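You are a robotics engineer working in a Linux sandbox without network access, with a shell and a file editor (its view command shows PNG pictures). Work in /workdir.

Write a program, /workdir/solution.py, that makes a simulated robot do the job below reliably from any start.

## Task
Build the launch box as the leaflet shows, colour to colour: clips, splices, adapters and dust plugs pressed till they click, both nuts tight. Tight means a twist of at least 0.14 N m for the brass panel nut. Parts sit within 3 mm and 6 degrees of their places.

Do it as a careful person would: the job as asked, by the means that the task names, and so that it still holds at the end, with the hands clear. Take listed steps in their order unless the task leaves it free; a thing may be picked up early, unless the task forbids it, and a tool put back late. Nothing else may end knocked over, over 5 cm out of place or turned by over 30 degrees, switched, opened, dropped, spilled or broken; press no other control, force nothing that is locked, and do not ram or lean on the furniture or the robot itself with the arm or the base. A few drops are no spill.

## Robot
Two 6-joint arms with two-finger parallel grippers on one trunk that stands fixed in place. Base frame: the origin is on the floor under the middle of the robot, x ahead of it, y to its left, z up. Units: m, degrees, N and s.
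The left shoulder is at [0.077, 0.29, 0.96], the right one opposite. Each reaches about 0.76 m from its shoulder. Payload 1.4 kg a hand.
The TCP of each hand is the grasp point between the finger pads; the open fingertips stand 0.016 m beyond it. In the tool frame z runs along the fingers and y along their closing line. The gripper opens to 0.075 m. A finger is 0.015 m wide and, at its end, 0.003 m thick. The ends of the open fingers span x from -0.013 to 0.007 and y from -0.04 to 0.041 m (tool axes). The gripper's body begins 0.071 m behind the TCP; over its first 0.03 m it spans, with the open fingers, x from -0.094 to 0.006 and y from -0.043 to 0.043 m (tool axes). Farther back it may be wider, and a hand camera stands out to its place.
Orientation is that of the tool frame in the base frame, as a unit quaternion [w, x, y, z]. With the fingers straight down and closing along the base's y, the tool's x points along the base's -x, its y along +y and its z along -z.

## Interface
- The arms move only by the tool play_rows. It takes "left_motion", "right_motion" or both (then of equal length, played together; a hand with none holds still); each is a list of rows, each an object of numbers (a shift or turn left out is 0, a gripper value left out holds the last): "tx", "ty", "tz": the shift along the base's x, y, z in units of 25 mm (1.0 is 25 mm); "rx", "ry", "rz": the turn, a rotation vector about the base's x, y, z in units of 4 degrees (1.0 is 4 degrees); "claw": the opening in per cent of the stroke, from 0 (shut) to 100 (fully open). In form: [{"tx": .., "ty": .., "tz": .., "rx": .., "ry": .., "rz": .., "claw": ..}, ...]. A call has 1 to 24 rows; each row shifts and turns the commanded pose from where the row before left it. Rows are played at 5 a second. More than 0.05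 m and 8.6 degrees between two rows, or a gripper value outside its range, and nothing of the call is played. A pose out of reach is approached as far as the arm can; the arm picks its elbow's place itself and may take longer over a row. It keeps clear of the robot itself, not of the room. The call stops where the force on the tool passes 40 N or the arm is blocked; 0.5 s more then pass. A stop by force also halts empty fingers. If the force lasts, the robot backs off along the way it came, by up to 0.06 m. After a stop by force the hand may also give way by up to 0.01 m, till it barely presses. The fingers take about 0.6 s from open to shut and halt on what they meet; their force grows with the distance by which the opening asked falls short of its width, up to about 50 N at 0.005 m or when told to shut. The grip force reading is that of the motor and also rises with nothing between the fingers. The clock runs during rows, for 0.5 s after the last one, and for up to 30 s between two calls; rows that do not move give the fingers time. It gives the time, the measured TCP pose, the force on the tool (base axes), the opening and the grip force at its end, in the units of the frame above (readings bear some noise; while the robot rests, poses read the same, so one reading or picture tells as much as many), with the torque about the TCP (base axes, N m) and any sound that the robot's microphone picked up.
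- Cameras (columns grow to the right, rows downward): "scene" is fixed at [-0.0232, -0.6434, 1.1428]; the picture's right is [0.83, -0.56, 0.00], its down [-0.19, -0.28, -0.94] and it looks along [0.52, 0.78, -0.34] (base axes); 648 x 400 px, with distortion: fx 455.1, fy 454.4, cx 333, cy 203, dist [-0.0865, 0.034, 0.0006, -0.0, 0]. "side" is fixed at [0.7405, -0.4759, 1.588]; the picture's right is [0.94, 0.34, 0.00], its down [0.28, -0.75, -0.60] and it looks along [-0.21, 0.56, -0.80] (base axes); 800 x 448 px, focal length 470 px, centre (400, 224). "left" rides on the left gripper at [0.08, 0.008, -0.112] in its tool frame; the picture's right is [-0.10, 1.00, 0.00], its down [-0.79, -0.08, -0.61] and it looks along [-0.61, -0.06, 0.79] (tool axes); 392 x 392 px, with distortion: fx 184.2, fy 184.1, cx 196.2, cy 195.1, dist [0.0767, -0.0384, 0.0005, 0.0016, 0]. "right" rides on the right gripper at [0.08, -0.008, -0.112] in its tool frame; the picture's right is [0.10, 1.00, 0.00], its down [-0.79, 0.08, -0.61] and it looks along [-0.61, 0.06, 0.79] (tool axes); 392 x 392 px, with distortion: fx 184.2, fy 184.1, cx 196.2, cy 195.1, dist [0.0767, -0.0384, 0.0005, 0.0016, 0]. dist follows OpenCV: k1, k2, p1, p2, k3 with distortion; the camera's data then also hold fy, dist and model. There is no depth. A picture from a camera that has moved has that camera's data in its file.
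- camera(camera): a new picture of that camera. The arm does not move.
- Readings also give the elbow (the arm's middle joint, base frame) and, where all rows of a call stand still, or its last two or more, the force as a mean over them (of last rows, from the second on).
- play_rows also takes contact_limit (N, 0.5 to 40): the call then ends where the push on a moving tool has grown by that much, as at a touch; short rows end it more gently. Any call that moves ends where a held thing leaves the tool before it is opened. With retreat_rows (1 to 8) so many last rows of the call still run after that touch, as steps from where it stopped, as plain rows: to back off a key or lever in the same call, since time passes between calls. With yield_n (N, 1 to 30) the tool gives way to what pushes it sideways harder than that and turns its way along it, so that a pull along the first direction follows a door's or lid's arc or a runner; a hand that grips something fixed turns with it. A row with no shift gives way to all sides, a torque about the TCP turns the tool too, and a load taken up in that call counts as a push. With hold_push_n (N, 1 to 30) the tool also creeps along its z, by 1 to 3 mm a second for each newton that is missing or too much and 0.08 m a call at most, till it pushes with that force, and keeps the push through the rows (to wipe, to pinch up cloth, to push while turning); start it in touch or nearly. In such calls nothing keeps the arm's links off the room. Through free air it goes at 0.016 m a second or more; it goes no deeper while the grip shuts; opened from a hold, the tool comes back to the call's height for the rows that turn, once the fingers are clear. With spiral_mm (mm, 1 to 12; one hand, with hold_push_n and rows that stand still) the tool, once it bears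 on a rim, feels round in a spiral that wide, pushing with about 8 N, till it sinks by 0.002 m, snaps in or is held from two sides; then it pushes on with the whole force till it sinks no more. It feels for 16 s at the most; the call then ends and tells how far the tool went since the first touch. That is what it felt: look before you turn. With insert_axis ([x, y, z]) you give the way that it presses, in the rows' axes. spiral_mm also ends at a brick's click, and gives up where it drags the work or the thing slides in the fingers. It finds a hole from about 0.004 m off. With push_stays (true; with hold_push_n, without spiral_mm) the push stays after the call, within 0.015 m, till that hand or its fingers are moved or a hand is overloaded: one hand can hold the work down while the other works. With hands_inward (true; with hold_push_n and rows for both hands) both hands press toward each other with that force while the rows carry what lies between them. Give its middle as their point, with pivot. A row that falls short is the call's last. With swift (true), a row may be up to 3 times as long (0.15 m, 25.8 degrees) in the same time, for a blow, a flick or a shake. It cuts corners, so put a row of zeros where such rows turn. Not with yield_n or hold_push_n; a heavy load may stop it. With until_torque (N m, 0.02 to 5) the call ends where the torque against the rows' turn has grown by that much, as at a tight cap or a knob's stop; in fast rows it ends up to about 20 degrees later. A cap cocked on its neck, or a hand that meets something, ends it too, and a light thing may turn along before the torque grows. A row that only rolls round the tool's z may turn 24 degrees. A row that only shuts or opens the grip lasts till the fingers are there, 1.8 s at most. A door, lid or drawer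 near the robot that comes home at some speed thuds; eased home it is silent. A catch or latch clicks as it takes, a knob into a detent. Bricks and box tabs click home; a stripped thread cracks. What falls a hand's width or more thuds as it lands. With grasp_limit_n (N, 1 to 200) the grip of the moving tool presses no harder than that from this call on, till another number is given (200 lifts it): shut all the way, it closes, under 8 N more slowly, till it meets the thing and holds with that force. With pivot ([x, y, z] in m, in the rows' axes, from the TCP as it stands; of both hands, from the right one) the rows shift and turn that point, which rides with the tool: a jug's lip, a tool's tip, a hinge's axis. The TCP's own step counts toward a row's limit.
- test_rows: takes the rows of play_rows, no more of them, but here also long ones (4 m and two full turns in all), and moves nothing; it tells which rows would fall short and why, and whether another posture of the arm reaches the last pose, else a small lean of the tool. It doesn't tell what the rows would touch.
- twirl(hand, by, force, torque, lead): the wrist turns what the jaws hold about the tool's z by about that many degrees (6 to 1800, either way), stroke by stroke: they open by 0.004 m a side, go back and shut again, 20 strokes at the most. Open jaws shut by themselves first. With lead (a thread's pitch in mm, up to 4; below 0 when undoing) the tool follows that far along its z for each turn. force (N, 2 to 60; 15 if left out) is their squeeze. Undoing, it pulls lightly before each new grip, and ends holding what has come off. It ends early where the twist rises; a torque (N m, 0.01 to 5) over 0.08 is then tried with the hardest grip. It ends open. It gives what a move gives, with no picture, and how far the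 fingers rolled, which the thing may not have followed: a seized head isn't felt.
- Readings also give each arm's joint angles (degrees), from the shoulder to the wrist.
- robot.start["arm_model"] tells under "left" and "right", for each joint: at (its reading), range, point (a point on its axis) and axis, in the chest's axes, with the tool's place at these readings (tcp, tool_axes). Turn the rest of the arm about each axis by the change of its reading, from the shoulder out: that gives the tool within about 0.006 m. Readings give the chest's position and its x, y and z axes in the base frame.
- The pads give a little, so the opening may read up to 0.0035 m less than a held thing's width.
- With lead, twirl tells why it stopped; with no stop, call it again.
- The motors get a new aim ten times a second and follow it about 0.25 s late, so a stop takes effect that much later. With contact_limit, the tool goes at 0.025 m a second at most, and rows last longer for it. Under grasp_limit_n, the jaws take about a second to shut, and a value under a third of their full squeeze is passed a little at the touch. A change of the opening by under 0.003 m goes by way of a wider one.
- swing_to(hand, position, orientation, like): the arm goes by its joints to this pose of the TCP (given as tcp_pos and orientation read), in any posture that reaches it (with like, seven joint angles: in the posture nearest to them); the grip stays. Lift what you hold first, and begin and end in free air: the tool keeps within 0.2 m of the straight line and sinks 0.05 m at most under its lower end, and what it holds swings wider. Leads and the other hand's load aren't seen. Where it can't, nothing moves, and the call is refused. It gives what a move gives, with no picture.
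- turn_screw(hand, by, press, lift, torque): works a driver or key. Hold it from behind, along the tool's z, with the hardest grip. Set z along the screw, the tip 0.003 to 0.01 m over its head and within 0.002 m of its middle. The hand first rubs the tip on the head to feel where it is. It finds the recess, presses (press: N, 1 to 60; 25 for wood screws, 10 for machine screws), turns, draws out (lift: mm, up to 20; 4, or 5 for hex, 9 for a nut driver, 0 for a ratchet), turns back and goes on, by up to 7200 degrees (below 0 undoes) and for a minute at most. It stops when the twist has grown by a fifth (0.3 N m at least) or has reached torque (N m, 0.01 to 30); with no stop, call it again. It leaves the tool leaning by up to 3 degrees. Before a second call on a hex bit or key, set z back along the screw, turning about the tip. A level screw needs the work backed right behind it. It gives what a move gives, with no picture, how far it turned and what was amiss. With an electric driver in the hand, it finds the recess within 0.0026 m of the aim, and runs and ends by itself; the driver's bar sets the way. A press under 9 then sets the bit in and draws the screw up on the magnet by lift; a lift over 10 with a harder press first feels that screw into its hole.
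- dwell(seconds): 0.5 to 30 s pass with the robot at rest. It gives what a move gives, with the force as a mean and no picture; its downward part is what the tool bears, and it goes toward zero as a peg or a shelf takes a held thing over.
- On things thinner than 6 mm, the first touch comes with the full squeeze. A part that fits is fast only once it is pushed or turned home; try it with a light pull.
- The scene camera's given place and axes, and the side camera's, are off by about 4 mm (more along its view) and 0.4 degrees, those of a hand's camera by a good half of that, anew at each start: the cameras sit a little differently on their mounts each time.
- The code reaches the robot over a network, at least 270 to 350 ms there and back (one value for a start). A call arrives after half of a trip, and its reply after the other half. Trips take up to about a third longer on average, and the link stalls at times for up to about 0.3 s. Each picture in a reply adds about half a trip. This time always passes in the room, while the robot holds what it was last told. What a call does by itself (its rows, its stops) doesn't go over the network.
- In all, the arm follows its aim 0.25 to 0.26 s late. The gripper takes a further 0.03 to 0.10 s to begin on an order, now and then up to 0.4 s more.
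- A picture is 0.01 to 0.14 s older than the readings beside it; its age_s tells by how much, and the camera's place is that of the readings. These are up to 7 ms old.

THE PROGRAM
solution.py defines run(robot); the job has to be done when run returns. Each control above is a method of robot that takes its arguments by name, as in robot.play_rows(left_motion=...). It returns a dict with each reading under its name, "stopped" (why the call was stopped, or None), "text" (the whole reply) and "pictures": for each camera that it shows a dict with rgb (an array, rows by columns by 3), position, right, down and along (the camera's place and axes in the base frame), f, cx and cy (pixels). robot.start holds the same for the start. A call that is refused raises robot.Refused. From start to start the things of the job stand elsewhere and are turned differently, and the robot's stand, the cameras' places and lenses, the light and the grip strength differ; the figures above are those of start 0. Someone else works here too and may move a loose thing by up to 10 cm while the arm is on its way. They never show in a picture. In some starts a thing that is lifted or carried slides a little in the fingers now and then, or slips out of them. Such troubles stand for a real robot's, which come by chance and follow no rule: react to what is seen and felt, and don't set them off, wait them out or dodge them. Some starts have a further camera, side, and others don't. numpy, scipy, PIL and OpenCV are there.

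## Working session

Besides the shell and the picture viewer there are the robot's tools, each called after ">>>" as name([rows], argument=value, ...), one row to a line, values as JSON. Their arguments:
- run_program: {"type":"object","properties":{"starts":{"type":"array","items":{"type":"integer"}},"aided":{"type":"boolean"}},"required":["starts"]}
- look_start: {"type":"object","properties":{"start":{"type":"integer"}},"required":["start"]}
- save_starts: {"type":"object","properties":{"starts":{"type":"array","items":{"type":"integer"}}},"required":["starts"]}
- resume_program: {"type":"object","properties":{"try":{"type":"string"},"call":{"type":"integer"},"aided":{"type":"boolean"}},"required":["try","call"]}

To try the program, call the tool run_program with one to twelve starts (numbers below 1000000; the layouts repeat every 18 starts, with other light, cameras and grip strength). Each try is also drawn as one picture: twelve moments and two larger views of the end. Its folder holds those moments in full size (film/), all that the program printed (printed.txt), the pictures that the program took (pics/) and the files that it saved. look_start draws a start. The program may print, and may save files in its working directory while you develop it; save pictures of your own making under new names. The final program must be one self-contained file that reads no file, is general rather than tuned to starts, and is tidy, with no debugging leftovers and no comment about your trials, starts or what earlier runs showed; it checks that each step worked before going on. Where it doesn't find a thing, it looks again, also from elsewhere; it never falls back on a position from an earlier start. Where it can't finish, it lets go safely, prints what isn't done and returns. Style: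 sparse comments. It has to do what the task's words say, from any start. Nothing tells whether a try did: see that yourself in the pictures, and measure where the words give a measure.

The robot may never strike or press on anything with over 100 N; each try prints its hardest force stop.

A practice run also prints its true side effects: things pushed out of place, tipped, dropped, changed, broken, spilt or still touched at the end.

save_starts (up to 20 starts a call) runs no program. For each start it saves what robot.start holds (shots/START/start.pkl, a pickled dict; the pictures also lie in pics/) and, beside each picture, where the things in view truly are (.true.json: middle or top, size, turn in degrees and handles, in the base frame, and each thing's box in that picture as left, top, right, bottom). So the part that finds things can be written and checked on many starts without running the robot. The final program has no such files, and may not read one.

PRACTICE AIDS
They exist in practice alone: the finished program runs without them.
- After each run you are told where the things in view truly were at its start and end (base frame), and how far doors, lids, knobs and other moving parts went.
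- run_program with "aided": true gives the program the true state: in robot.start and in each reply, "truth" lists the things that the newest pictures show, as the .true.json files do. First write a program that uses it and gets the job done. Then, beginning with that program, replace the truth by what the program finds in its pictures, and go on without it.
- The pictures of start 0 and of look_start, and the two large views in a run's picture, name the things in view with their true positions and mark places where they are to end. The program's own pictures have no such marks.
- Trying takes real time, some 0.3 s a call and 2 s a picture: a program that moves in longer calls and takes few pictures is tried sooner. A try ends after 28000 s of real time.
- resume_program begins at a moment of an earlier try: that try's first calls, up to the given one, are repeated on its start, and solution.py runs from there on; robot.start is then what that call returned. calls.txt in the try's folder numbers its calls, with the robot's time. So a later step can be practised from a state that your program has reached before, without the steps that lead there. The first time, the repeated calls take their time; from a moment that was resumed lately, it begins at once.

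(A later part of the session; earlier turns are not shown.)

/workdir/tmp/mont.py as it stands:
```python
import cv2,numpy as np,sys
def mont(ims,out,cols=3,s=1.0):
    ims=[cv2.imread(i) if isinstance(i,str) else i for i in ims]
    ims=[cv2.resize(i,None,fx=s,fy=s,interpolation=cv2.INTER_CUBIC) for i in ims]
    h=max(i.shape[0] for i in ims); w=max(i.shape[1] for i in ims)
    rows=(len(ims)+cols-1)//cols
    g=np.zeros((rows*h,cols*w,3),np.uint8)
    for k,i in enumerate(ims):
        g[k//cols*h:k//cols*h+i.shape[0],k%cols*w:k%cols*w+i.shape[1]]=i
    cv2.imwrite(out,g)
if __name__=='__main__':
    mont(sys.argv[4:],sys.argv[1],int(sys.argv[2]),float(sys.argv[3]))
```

View /workdir/tmp/a.png

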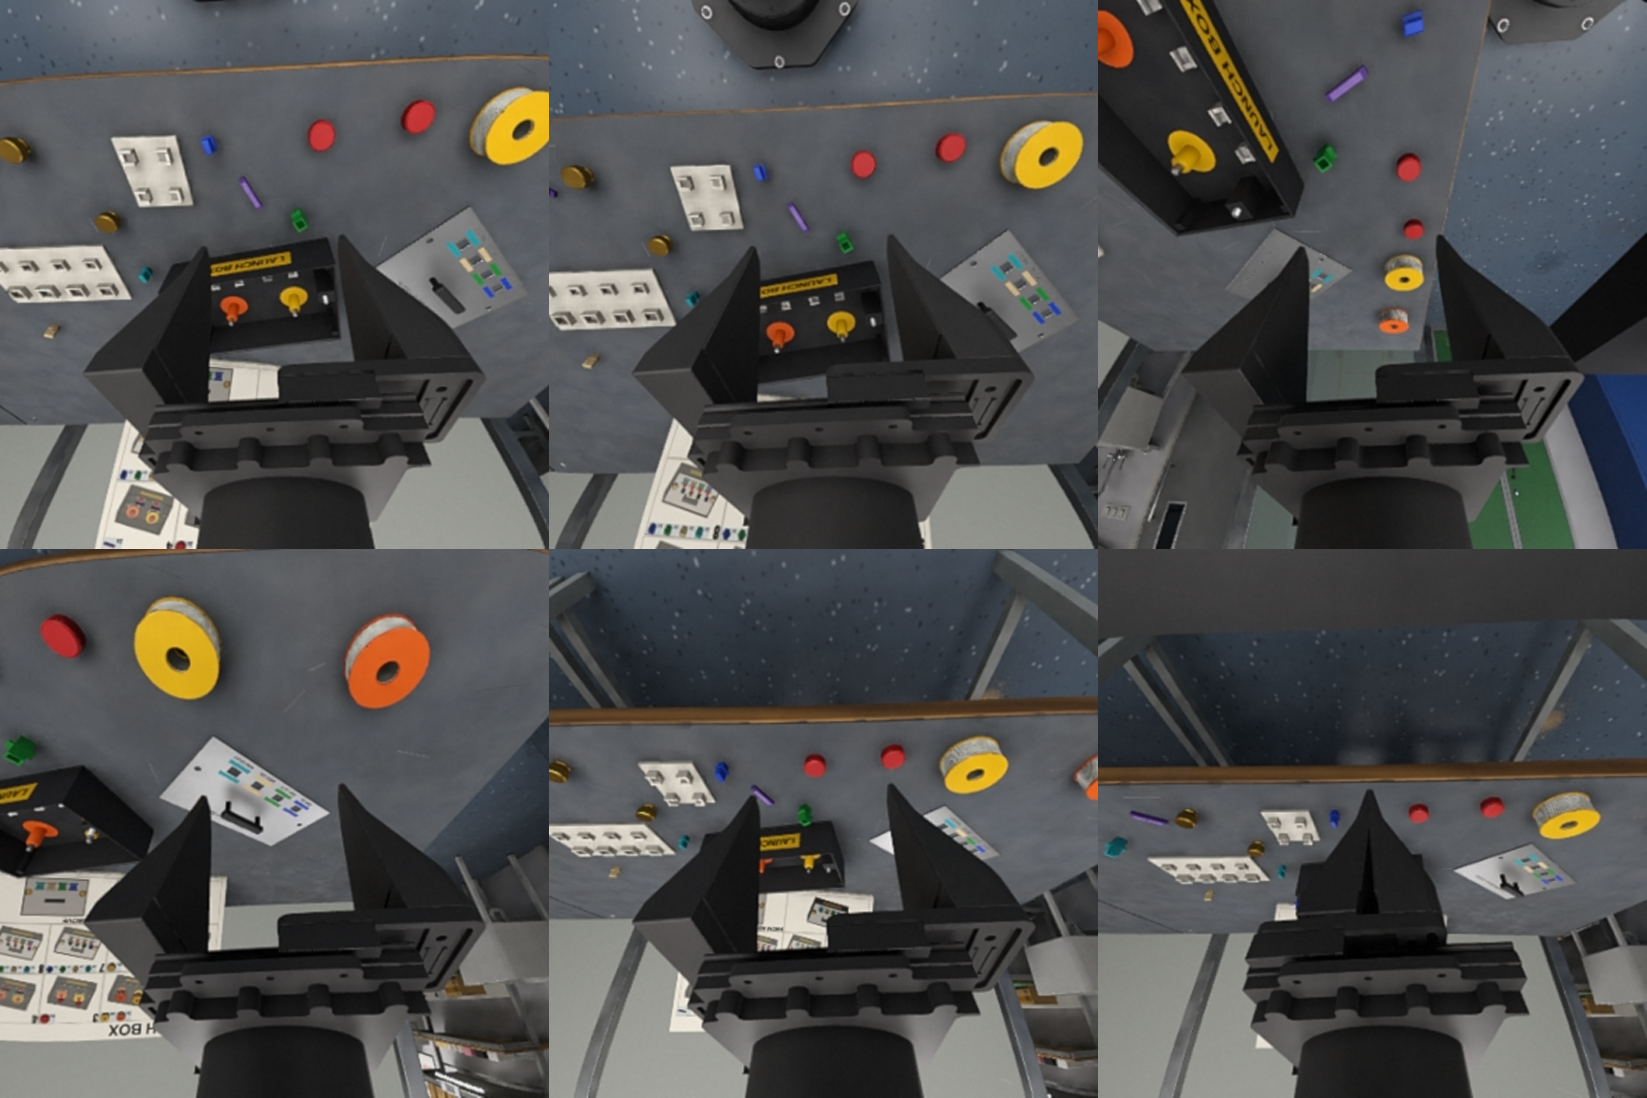

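```bash
cd /workdir; mkdir -p src; cat > src/kin.py <<'E'
import numpy as np
from scipy.spatial.transform import Rotation as Rot

SIGN = {'left': -1, 'right': 1}
def Rx(a): c, s = np.cos(a), np.sin(a); return np.array([[1, 0, 0], [0, c, -s], [0, s, c]])
def Ry(a): c, s = np.cos(a), np.sin(a); return np.array([[c, 0, s], [0, 1, 0], [-s, 0, c]])
def Rz(a): c, s = np.cos(a), np.sin(a); return np.array([[c, -s, 0], [s, c, 0], [0, 0, 1]])
def quat2R(q): return Rot.from_quat([q[1], q[2], q[3], q[0]]).as_matrix()
P = dict(x0=0.06, y0=0.3, z0=0.96, a=0.02, l1=0.264, l2=0.245, d2=0.06, l3=0.0739, tx=0.0442, tz=0.1663)
def fk(h, q, P=P):
    A = Rz(q[0]); p = np.array([P['x0'], -SIGN[h] * P['y0'], P['z0']]) + A @ [P['a'], 0, 0]
    p = p + A @ Ry(q[1]) @ [0, 0, P['l1']]
    p = p + A @ Ry(q[1] + q[2]) @ [-P['d2'], 0, P['l2']]
    L = A @ Ry(q[1] + q[2] + q[3]); p = p + L @ [0, 0, P['l3']]
    R = L @ Rx(q[4]) @ Rz(q[5])
    return p + R @ [P['tx'], 0, P['tz']], R
def joints(h, j):
    s = SIGN[h]
    return np.radians([s * j[0], j[1], j[3], j[4], s * (j[5] - 90), s * j[6]])
E
cat > tmp/t3.py <<'E'
import sys; sys.path.insert(0,'/workdir/src')
from kin import *
import pickle
from scipy.optimize import least_squares
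D=[]
for s in range(18):
    d=pickle.load(open(f'/workdir/shots/{s}/start.pkl','rb'))
    for h in SIGN: D.append((h,joints(h,d[h+'_joint angles']),np.array(d[h+'_tcp_pos']),quat2R(d[h+'_orientation'])))
    m=d['arm_model']['left']; pt=np.array(m['point']); 
    p,R=fk('left',joints('left',m['at']))
    if s<6: print(d['chest position'],np.round((p-[0,0,.96]-m['tcp'])*1000,2), np.linalg.norm(pt[3]-pt[1]),np.linalg.norm(pt[4]-pt[3]))
for r in pickle.load(open('/workdir/runs/003_start0/log.pkl','rb')):
    if 'time' in r:
        for h in SIGN: D.append((h,joints(h,r[h+'_joint angles']),np.array(r[h+'_tcp_pos']),quat2R(r[h+'_orientation'])))
e=np.array([np.r_[(fk(h,q)[0]-p)*1000,Rot.from_matrix(fk(h,q)[1]@R.T).as_rotvec(degrees=True)] for h,q,p,R in D])
print(e.mean(0).round(2),e.std(0).round(2))
E
python3 tmp/t3.py
```

```text
[-0.0001, 0.0001, 0.96] [-0.16  0.04  0.1 ] 0.2639861738803758 0.2522521555903933
[-0.0001, -0.0001, 0.9599] [-0.26  0.03  0.11] 0.264041076349874 0.25223762605923805
[-0.0, -0.0001, 0.9601] [-0.17  0.04  0.08] 0.2639825941231732 0.25222708022732215
[-0.0, 0.0001, 0.96] [-0.19  0.06  0.06] 0.2640502603672263 0.25220081284563695
[0.0001, 0.0002, 0.9598] [-0.18  0.02  0.06] 0.2639464150163817 0.25226543560305675
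[-0.0001, 0.0, 0.9599] [-0.24 -0.    0.07] 0.26399212109455084 0.2522329677104086
[-0.16 -0.    0.09  0.01  0.01  0.01] [0.21 0.2  0.2  0.05 0.06 0.05]
```

```bash
cd /workdir; cat > src/xlib.py <<'E'
import numpy as np, pickle, time, os, sys
from scipy.spatial.transform import Rotation as Rot

SIGN = {'left': -1, 'right': 1}
D = np.radians
def Rx(a): c, s = np.cos(a), np.sin(a); return np.array([[1, 0, 0], [0, c, -s], [0, s, c]])
def Ry(a): c, s = np.cos(a), np.sin(a); return np.array([[c, 0, s], [0, 1, 0], [-s, 0, c]])
def Rz(a): c, s = np.cos(a), np.sin(a); return np.array([[c, -s, 0], [s, c, 0], [0, 0, 1]])
def quat2R(q): return Rot.from_quat([q[1], q[2], q[3], q[0]]).as_matrix()
def rotvec(R): return Rot.from_matrix(R).as_rotvec()
def expm(v): return Rot.from_rotvec(v).as_matrix()
def wrap(a): return (a + np.pi) % (2 * np.pi) - np.pi
TOOL = np.array([0.044, 0, 0.1663])
QLO = D([-140, -88, 2, -88, -88, -118]); QHI = D([140, 118, 175, 88, 88, 118])
def fk(h, q):
    A = Rz(q[0]); p = np.array([0.06, -SIGN[h] * 0.3, 0.96]) + A @ [0.02, 0, 0]
    p = p + A @ Ry(q[1]) @ [0, 0, 0.264]
    p = p + A @ Ry(q[1] + q[2]) @ [-0.06, 0, 0.245]
    L = A @ Ry(q[1] + q[2] + q[3]); p = p + L @ [0, 0, 0.0739]
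    R = L @ Rx(q[4]) @ Rz(q[5])
    return p + R @ TOOL, R
def ik(h, p, R):
    w = np.asarray(p) - R @ TOOL - [0.06, -SIGN[h] * 0.3, 0.96]
    q1 = np.arctan2(w[1], w[0]); M = Rz(-q1) @ R; z = M[:, 2]
    q5 = -np.arcsin(np.clip(z[1], -1, 1)); phi = np.arctan2(z[0], z[2]) % (2 * np.pi)
    N = (Ry(phi) @ Rx(q5)).T @ M; q6 = np.arctan2(N[1, 0], N[0, 0])
    r = np.hypot(w[0], w[1]) - 0.02 - 0.0739 * np.sin(phi); u = w[2] - 0.0739 * np.cos(phi)
    l1, l2 = 0.264, np.hypot(0.245, 0.06)
    c = (r * r + u * u - l1 * l1 - l2 * l2) / (2 * l1 * l2)
    if abs(c) > 1: return None
    e = np.arccos(c); q2 = np.arctan2(r, u) - np.arctan2(l2 * np.sin(e), l1 + l2 * c)
    q3 = e + np.arctan2(0.06, 0.245)
    return np.array([q1, q2, q3, phi - q2 - q3, q5, q6])
def ok(q, m=1.0): return q is not None and np.all(q > QLO + D(m)) and np.all(q < QHI - D(m))
def joints(h, j):
    s = SIGN[h]
    return np.radians([s * j[0], j[1], j[3], j[4], s * (j[5] - 90), s * j[6]])
def down(yaw, tilt=0, az=0):
    return Rz(D(az)) @ Ry(-D(tilt)) @ Rz(D(yaw - az)) @ np.diag([-1., 1, -1])
def reach(h, p, yaw, m=4, t0=0):
    az = np.degrees(np.arctan2(p[1] + SIGN[h] * .3, p[0] - .06))
    for t in range(t0, 80, 2):
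        R = down(yaw, t, az); q = ik(h, p, R)
        if ok(q, m) and q[2] > D(35): return R
    raise ValueError(f'unreachable {h} {p} {yaw}')

class X:
    def __init__(s, robot):
        s.robot = robot; s.r = robot.start; s.log = []
        s.cmd = {h: (np.array(robot.start[h + '_tcp_pos']), quat2R(robot.start[h + '_orientation'])) for h in SIGN}
    def meas(s, h): return np.array(s.r[h + '_tcp_pos']), quat2R(s.r[h + '_orientation'])
    def q(s, h): return ik(h, *s.meas(h))
    def qc(s, h): return ik(h, *s.cmd[h])
    def play(s, h, poses, claw=None, tag='', **kw):
        while poses:
            rows = []; p0, R0 = s.cmd[h]
            for p, R in poses[:24]:
                row = dict(zip(('tx', 'ty', 'tz', 'rx', 'ry', 'rz'), map(float, np.r_[(p - p0) / .025, np.degrees(rotvec(R @ R0.T)) / 4])))
                if claw is not None: row['claw'] = claw
                rows.append(row); p0, R0 = p, R
            poses = poses[24:]
            s.r = s.robot.play_rows(**{h + '_motion': rows}, **kw)
            s.cmd[h] = (p0, R0)
            extra = [l for l in s.r['text'].split('\n') if not l.startswith(('time', 'left_', 'right_', 'chest', 'left joints', 'right joints'))]
            s.log.append(dict(kind='move', h=h, tag=tag, cmd=s.cmd[h], r={k: v for k, v in s.r.items()}))
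            if extra or s.r['stopped']: print('  !', tag, s.r['stopped'], extra)
        return s.r
    def line(s, h, p, R=None, step=0.03, still=0, **kw):
        p0, R0 = s.cmd[h]; p = np.array(p, float); R = R0 if R is None else R; rv = rotvec(R @ R0.T)
        n = int(max(1, np.ceil(np.linalg.norm(p - p0) / step), np.ceil(np.linalg.norm(rv) / D(7))))
        return s.play(h, [(p0 + (p - p0) * k / n, expm(rv * k / n) @ R0) for k in range(1, n + 1)] + [(p, R)] * still, **kw)
    def joint(s, h, q, still=0, **kw):
        q0 = s.qc(h); n = 1
        while True:
            ps = [fk(h, q0 + (q - q0) * k / n) for k in range(n + 1)]
            if all(np.linalg.norm(a[0] - b[0]) < .04 and np.linalg.norm(rotvec(a[1] @ b[1].T)) < D(8) for a, b in zip(ps, ps[1:])): break
            n += 1
        return s.play(h, ps[1:] + ps[-1:] * still, **kw)
    def go(s, h, p, R, **kw):
        q = ik(h, p, R)
        assert ok(q, 0.5), (h, p, None if q is None else np.degrees(q))
        return s.joint(h, q, **kw)
    def cam(s, c, tag=''):
        r = s.robot.camera(camera=c)
        s.log.append(dict(kind='cam', h=c, tag=tag, pic=r['pictures'][c], r=s.r, truth=r.get('truth')))
        return r['pictures'][c]
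    def save(s): pickle.dump(s.log, open('log.pkl', 'wb'))
    def truth(s):
        T = {}
        for t in s.robot.start['truth']: T.setdefault(t['name'], []).append(t)
        return T
E
cat > tmp/x2.py <<'E'
def run(robot):
    x=X(robot); T=x.truth(); t0=time.time()
    try:
        h='left'
        x.go('right',[.33,-.35,.93],down(0))
        x.go(h,[.40,.25,.86],down(0))
        q0=x.qc(h)
        rng=np.random.default_rng(0)
        # friction: small joint steps
        amp=D(np.array([.15,.15,.15,.4,.4,.4]))
        for k in list(range(1,9))+list(range(7,-9,-1))+list(range(-7,1)):
            x.joint(h,q0+amp*k,tag='ramp')
        for k in range(15):
            x.joint(h,q0+amp*rng.uniform(-12,12,6),tag='rand')
            if k<3: x.play(h,[x.cmd[h]]*5,tag='still')
        c=np.array(T['launch case'][0]['centre'])
        for dx,dy,z,yaw in [(0,0,.86,0),(0,0,.83,-20),(.06,0,.84,-20),(0,0,.84,60),(0,.03,.84,-100),(-.06,.04,.83,-20),(-.06,.04,.83,70),(.03,-.05,.83,-110),(.03,.06,.83,60)]:
            p=np.array([c[0]+dx,c[1]+dy,z])
            try: x.go(h,p,reach(h,p,yaw)); x.cam(h,'case')
            except ValueError as e: print(e)
        p=np.array([.68,.08,.95]); x.go(h,p,down(-10,70,-20)); x.cam(h,'leaflet')
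        x.go(h,p,down(-10,85,-20)); x.cam(h,'leaflet')
        c=np.array(T['port panel'][0]['centre'])
        for dx,dy,z,yaw in [(0,0,.86,0),(0,0,.81,0),(.05,0,.80,0),(0,0,.81,80),(0,0,.81,-80),(-.05,0,.79,40)]:
            p=np.array([c[0]+dx,c[1]+dy,z])
            try: x.go(h,p,reach(h,p,yaw)); x.cam(h,'panel')
            except ValueError as e: print(e)
        x.go(h,[.40,.25,.88],down(0))
        for name in ['green panel adapter','blue dust plug','mechanical splice','hub clip','yellow launch spool']:
            t=min(T[name],key=lambda t:np.hypot(t['centre'][0]-.06,t['centre'][1]-.3)); c=np.array(t['centre'])
            if np.hypot(c[0]-.06,c[1]-.3)>.55: continue
            for yaw in (-20,30,-70):
                p=np.array([c[0],c[1],.80]); R=reach(h,p,yaw); p=p+R[:,0]*-0.02
                try: x.go(h,p,reach(h,p,yaw)); x.cam(h,name)
                except ValueError as e: print(e)
        x.go(h,[.40,.25,.88],down(0))
    finally:
        x.save(); print('real',time.time()-t0,t0,time.time())
E
cat src/xlib.py tmp/x2.py > solution.py
```

```text
(no output)
```

>>> run_program(starts=[0,5,11], aided=true)

```text
start 0: the program ran to its end; ended at 175 s after 118 calls; force stops 0; side effects: none; picture: runs/004_start0/film.png
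truly, at the start (base frame, m): launch case middle [0.587, 0.083, 0.769], turned -80.0 degrees; yellow launch spool middle [0.39, 0.32, 0.753], turned 154.0 degrees; orange launch spool middle [0.405, 0.473, 0.753], turned -49.0 degrees; port panel middle [0.585, 0.349, 0.754], turned -135.0 degrees; hub clip middle [0.38, 0.238, 0.746], turned 68.0 degrees; hub clip middle [0.39, 0.155, 0.746], turned -101.0 degrees; mechanical splice middle [0.399, -0.186, 0.743], turned 56.0 degrees; mechanical splice middle [0.444, 0.084, 0.743], turned 27.0 degrees; brass panel nut middle [0.469, -0.077, 0.749], turned -30.0 degrees; brass panel nut middle [0.392, -0.131, 0.749], turned -114.0 degrees; blue panel adapter middle [0.708, -0.075, 0.753], turned 51.0 degrees; blue dust plug middle [0.393, 0.051, 0.75], turned -171.0 degrees; green panel adapter middle [0.471, 0.137, 0.753], turned 31.0 degrees; green dust plug middle [0.417, -0.323, 0.75], turned 64.0 degrees; beige panel adapter middle [0.7, 0.007, 0.753], turned 86.0 degrees; beige dust plug middle [0.655, -0.247, 0.75], turned 67.0 degrees
truly, at the end (base frame, m): launch case middle [0.588, 0.082, 0.769], turned -80.0 degrees; yellow launch spool middle [0.39, 0.32, 0.753], turned 154.0 degrees; orange launch spool middle [0.405, 0.473, 0.753], turned -49.0 degrees; port panel middle [0.585, 0.349, 0.754], turned -135.0 degrees; hub clip middle [0.38, 0.238, 0.746], turned 68.0 degrees; hub clip middle [0.39, 0.155, 0.746], turned -101.0 degrees; mechanical splice middle [0.399, -0.186, 0.743], turned 56.0 degrees; mechanical splice middle [0.444, 0.084, 0.743], turned 27.0 degrees; brass panel nut middle [0.469, -0.077, 0.749], turned -30.0 degrees; brass panel nut middle [0.392, -0.131, 0.749], turned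 -114.0 degrees; blue panel adapter middle [0.708, -0.075, 0.753], turned 51.0 degrees; blue dust plug middle [0.393, 0.051, 0.75], turned -171.0 degrees; green panel adapter middle [0.471, 0.137, 0.753], turned 31.0 degrees; green dust plug middle [0.417, -0.323, 0.75], turned 64.0 degrees; beige panel adapter middle [0.7, 0.007, 0.753], turned 86.0 degrees; beige dust plug middle [0.655, -0.247, 0.75], turned 67.0 degrees
real 168.8579297065735 1798049926.3120725 1798050095.1700044

start 5: the program ran to its end; ended at 158 s after 106 calls; force stops 0; side effects: none; picture: runs/004_start5/film.png
truly, at the start (base frame, m): launch case middle [0.546, 0.114, 0.769], turned -89.0 degrees; yellow launch spool middle [0.397, 0.496, 0.753], turned -15.0 degrees; orange launch spool middle [0.396, 0.193, 0.753], turned -174.0 degrees; port panel middle [0.577, 0.442, 0.754], turned -139.0 degrees; hub clip middle [0.368, -0.023, 0.746], turned 45.0 degrees; hub clip middle [0.406, 0.267, 0.746], turned -17.0 degrees; mechanical splice middle [0.492, -0.155, 0.743], turned -85.0 degrees; mechanical splice middle [0.654, 0.294, 0.743], turned -112.0 degrees; brass panel nut middle [0.396, -0.272, 0.749], turned 100.0 degrees; brass panel nut middle [0.657, -0.241, 0.749], turned -27.0 degrees; blue panel adapter middle [0.656, -0.041, 0.753], turned 132.0 degrees; blue dust plug middle [0.443, -0.198, 0.75], turned -178.0 degrees; green panel adapter middle [0.469, -0.044, 0.753], turned 18.0 degrees; green dust plug middle [0.392, -0.064, 0.75], turned 75.0 degrees; beige panel adapter middle [0.462, -0.086, 0.753], turned 160.0 degrees; beige dust plug middle [0.642, -0.14, 0.75], turned 150.0 degrees
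truly, at the end (base frame, m): launch case middle [0.498, 0.546, 0.769], turned 22.0 degrees; yellow launch spool middle [0.377, 0.497, 0.753], turned -11.0 degrees; orange launch spool middle [0.396, 0.193, 0.753], turned -174.0 degrees; port panel middle [0.71, 0.635, 0.754], turned -144.0 degrees; hub clip middle [0.368, -0.023, 0.746], turned 45.0 degrees; hub clip middle [0.389, 0.268, 0.746], turned 13.0 degrees; mechanical splice middle [0.492, -0.155, 0.743], turned -85.0 degrees; mechanical splice middle [0.654, 0.294, 0.743], turned -112.0 degrees; brass panel nut middle [0.396, -0.272, 0.749], turned 100.0 degrees; brass panel nut middle [0.657, -0.241, 0.749], turned -27.0 degrees; blue panel adapter middle [0.656, -0.041, 0.753], turned 132.0 degrees; blue dust plug middle [0.443, -0.198, 0.75], turned -178.0 degrees; green panel adapter middle [0.469, -0.044, 0.753], turned 18.0 degrees; green dust plug middle [0.392, -0.064, 0.75], turned 75.0 degrees; beige panel adapter middle [0.462, -0.086, 0.753], turned 160.0 degrees; beige dust plug middle [0.642, -0.14, 0.75], turned 150.0 degrees
real 156.32564973831177 1798049925.9097762 1798050082.2354286

start 11: the program ran to its end; ended at 146 s after 100 calls; force stops 0; side effects: none; picture: runs/004_start11/film.png
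truly, at the start (base frame, m): launch case middle [0.555, 0.11, 0.769], turned -90.0 degrees; yellow launch spool middle [0.445, 0.325, 0.753], turned 44.0 degrees; orange launch spool middle [0.458, 0.443, 0.753], turned -75.0 degrees; port panel middle [0.604, 0.369, 0.754], turned 92.0 degrees; hub clip middle [0.451, -0.103, 0.746], turned -180.0 degrees; hub clip middle [0.71, 0.063, 0.746], turned -91.0 degrees; mechanical splice middle [0.416, 0.238, 0.743], turned 2.0 degrees; mechanical splice middle [0.445, 0.103, 0.743], turned 133.0 degrees; brass panel nut middle [0.4, 0.14, 0.749], turned -2.0 degrees; brass panel nut middle [0.478, -0.251, 0.749], turned -60.0 degrees; blue panel adapter middle [0.682, -0.08, 0.753], turned 31.0 degrees; blue dust plug middle [0.368, -0.166, 0.75], turned 40.0 degrees; green panel adapter middle [0.689, 0.115, 0.753], turned 119.0 degrees; green dust plug middle [0.699, -0.124, 0.75], turned -5.0 degrees; beige panel adapter middle [0.467, -0.193, 0.753], turned -19.0 degrees; beige dust plug middle [0.434, -0.042, 0.75], turned 4.0 degrees
truly, at the end (base frame, m): launch case middle [0.555, 0.11, 0.769], turned -90.0 degrees; yellow launch spool middle [0.445, 0.325, 0.753], turned 44.0 degrees; orange launch spool middle [0.458, 0.443, 0.753], turned -75.0 degrees; port panel middle [0.603, 0.369, 0.754], turned 92.0 degrees; hub clip middle [0.451, -0.103, 0.746], turned -180.0 degrees; hub clip middle [0.71, 0.063, 0.746], turned -91.0 degrees; mechanical splice middle [0.366, 0.266, 0.744], turned 1.0 degrees; mechanical splice middle [0.445, 0.103, 0.743], turned 133.0 degrees; brass panel nut middle [0.4, 0.14, 0.749], turned -2.0 degrees; brass panel nut middle [0.478, -0.251, 0.749], turned -60.0 degrees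; blue panel adapter middle [0.682, -0.08, 0.753], turned 31.0 degrees; blue dust plug middle [0.368, -0.166, 0.75], turned 40.0 degrees; green panel adapter middle [0.689, 0.115, 0.753], turned 119.0 degrees; green dust plug middle [0.699, -0.124, 0.75], turned -5.0 degrees; beige panel adapter middle [0.467, -0.193, 0.753], turned -19.0 degrees; beige dust plug middle [0.434, -0.042, 0.75], turned 4.0 degrees
real 135.12349104881287 1798049924.890981 1798050060.0144768
```

```bash
ls /workdir/runs
```

```text
002_start1
003_start0
004_start0
004_start11
004_start5
```

```bash
cd /workdir; cat > tmp/show.py <<'E'
import pickle,sys,cv2,numpy as np
sys.path.insert(0,'/workdir/tmp')
from mont import mont
run,tag,cols,s=sys.argv[1],sys.argv[2],int(sys.argv[3]),float(sys.argv[4])
L=pickle.load(open(f'/workdir/runs/{run}/log.pkl','rb'))
C=[(i,l) for i,l in enumerate(L) if l['kind']=='cam' and any(t in l['tag'] for t in tag.split(','))]
if len(sys.argv)>5: C=[C[int(k)] for k in sys.argv[5].split(',')]
crop=[int(v) for v in sys.argv[6].split(',')] if len(sys.argv)>6 else [0,0,392,300]
ims=[]
for i,l in C:
    im=cv2.resize(np.ascontiguousarray(l['pic']['rgb'][crop[1]:crop[3],crop[0]:crop[2],::-1]),None,fx=s,fy=s,interpolation=cv2.INTER_CUBIC)
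    cv2.putText(im,f"{i} {l['tag']}",(3,14),0,.5,(255,255,255),1); ims.append(im)
mont(ims,'/workdir/tmp/a.png',cols)
E
python3 tmp/show.py 004_start0 case 3 1.5
```

```text
(no output)
```

View /workdir/tmp/a.png

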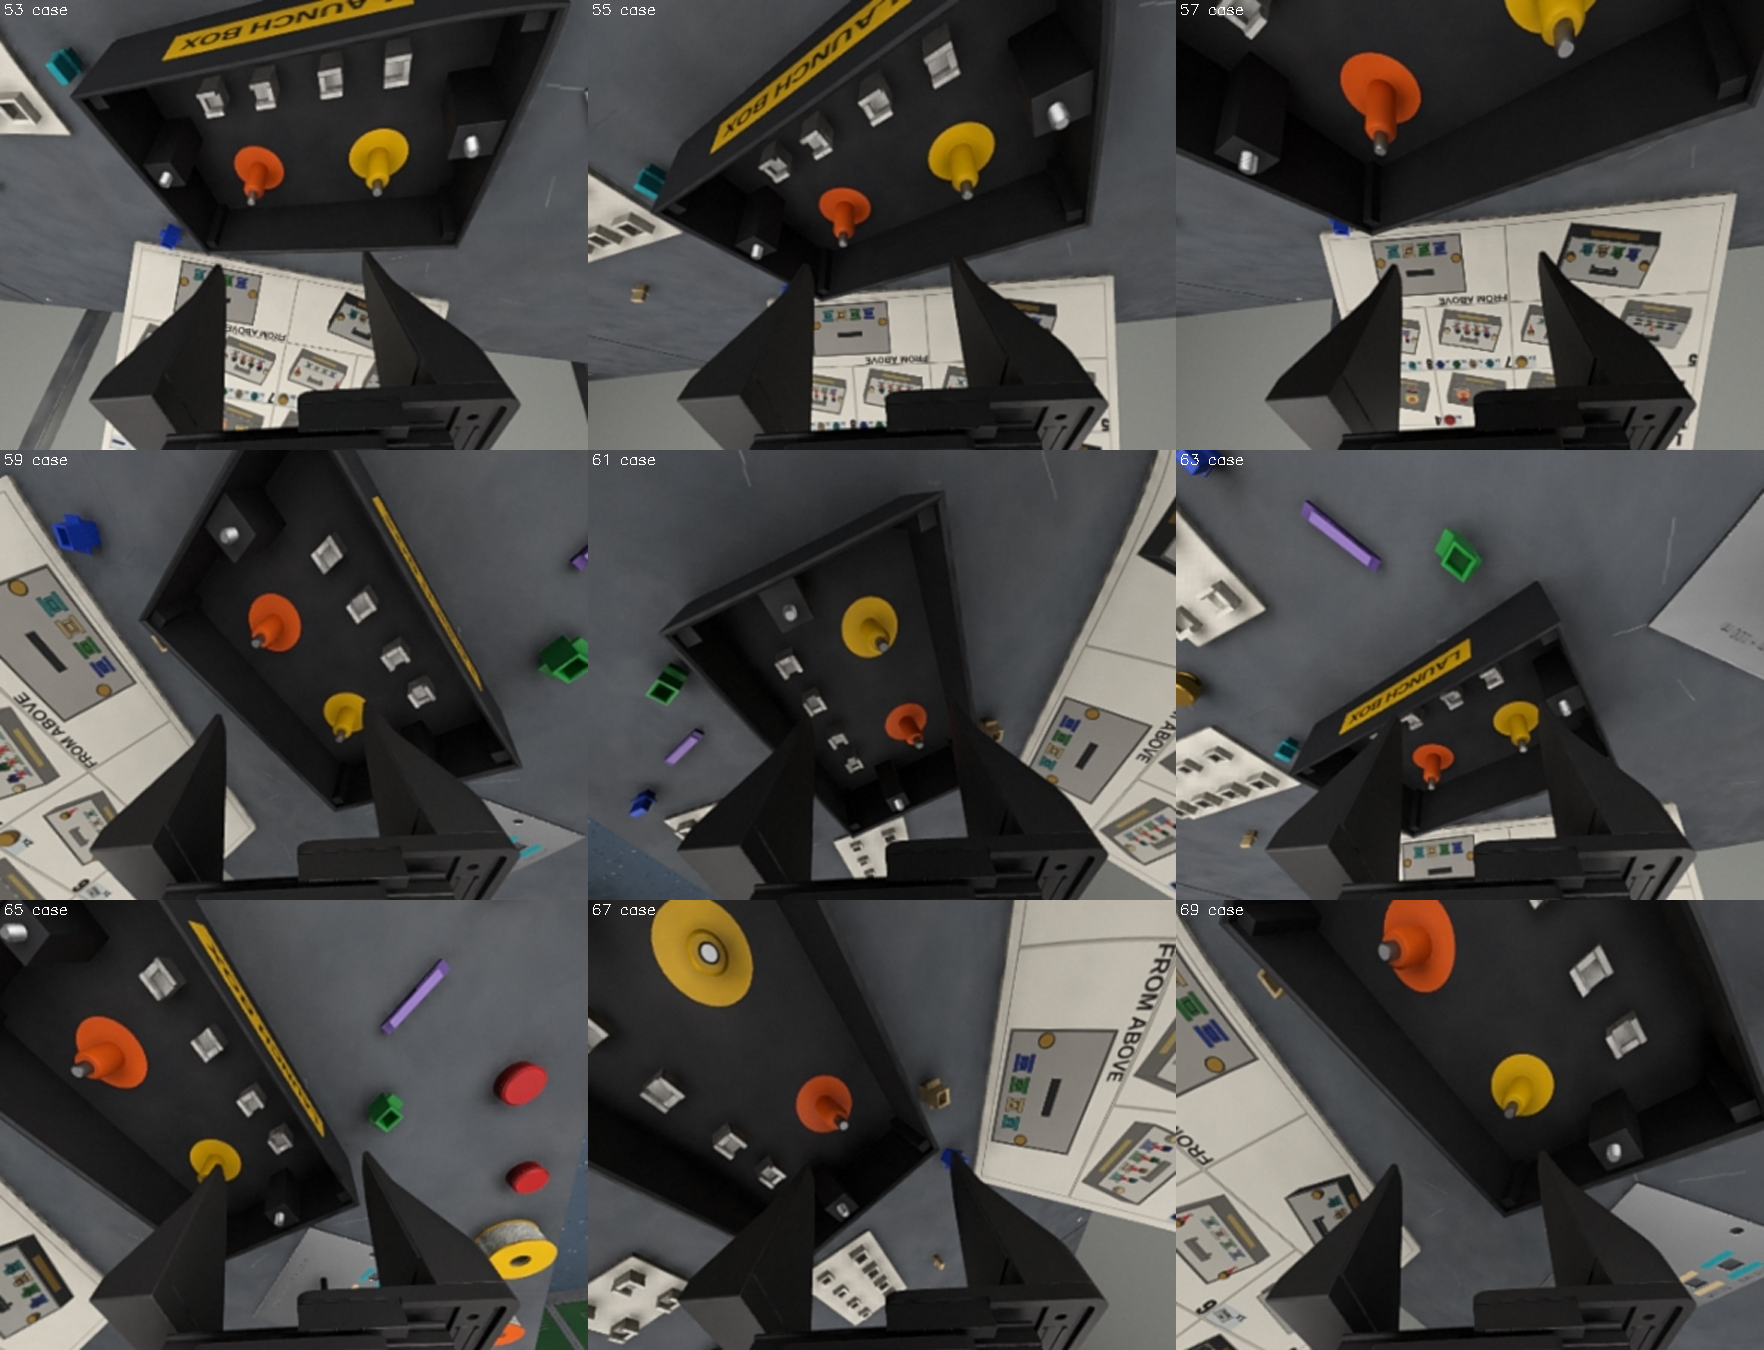

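```bash
cd /workdir; python3 tmp/show.py 004_start0 leaflet,panel 4 1.15; cp tmp/a.png tmp/b.png;  python3 tmp/show.py 004_start0 adapter,plug,splice,clip,spool 5 3 0,1,2,3,4,5,6,7,8,9,10,11,12,13,14 140,105,260,215
```

```text
(no output)
```

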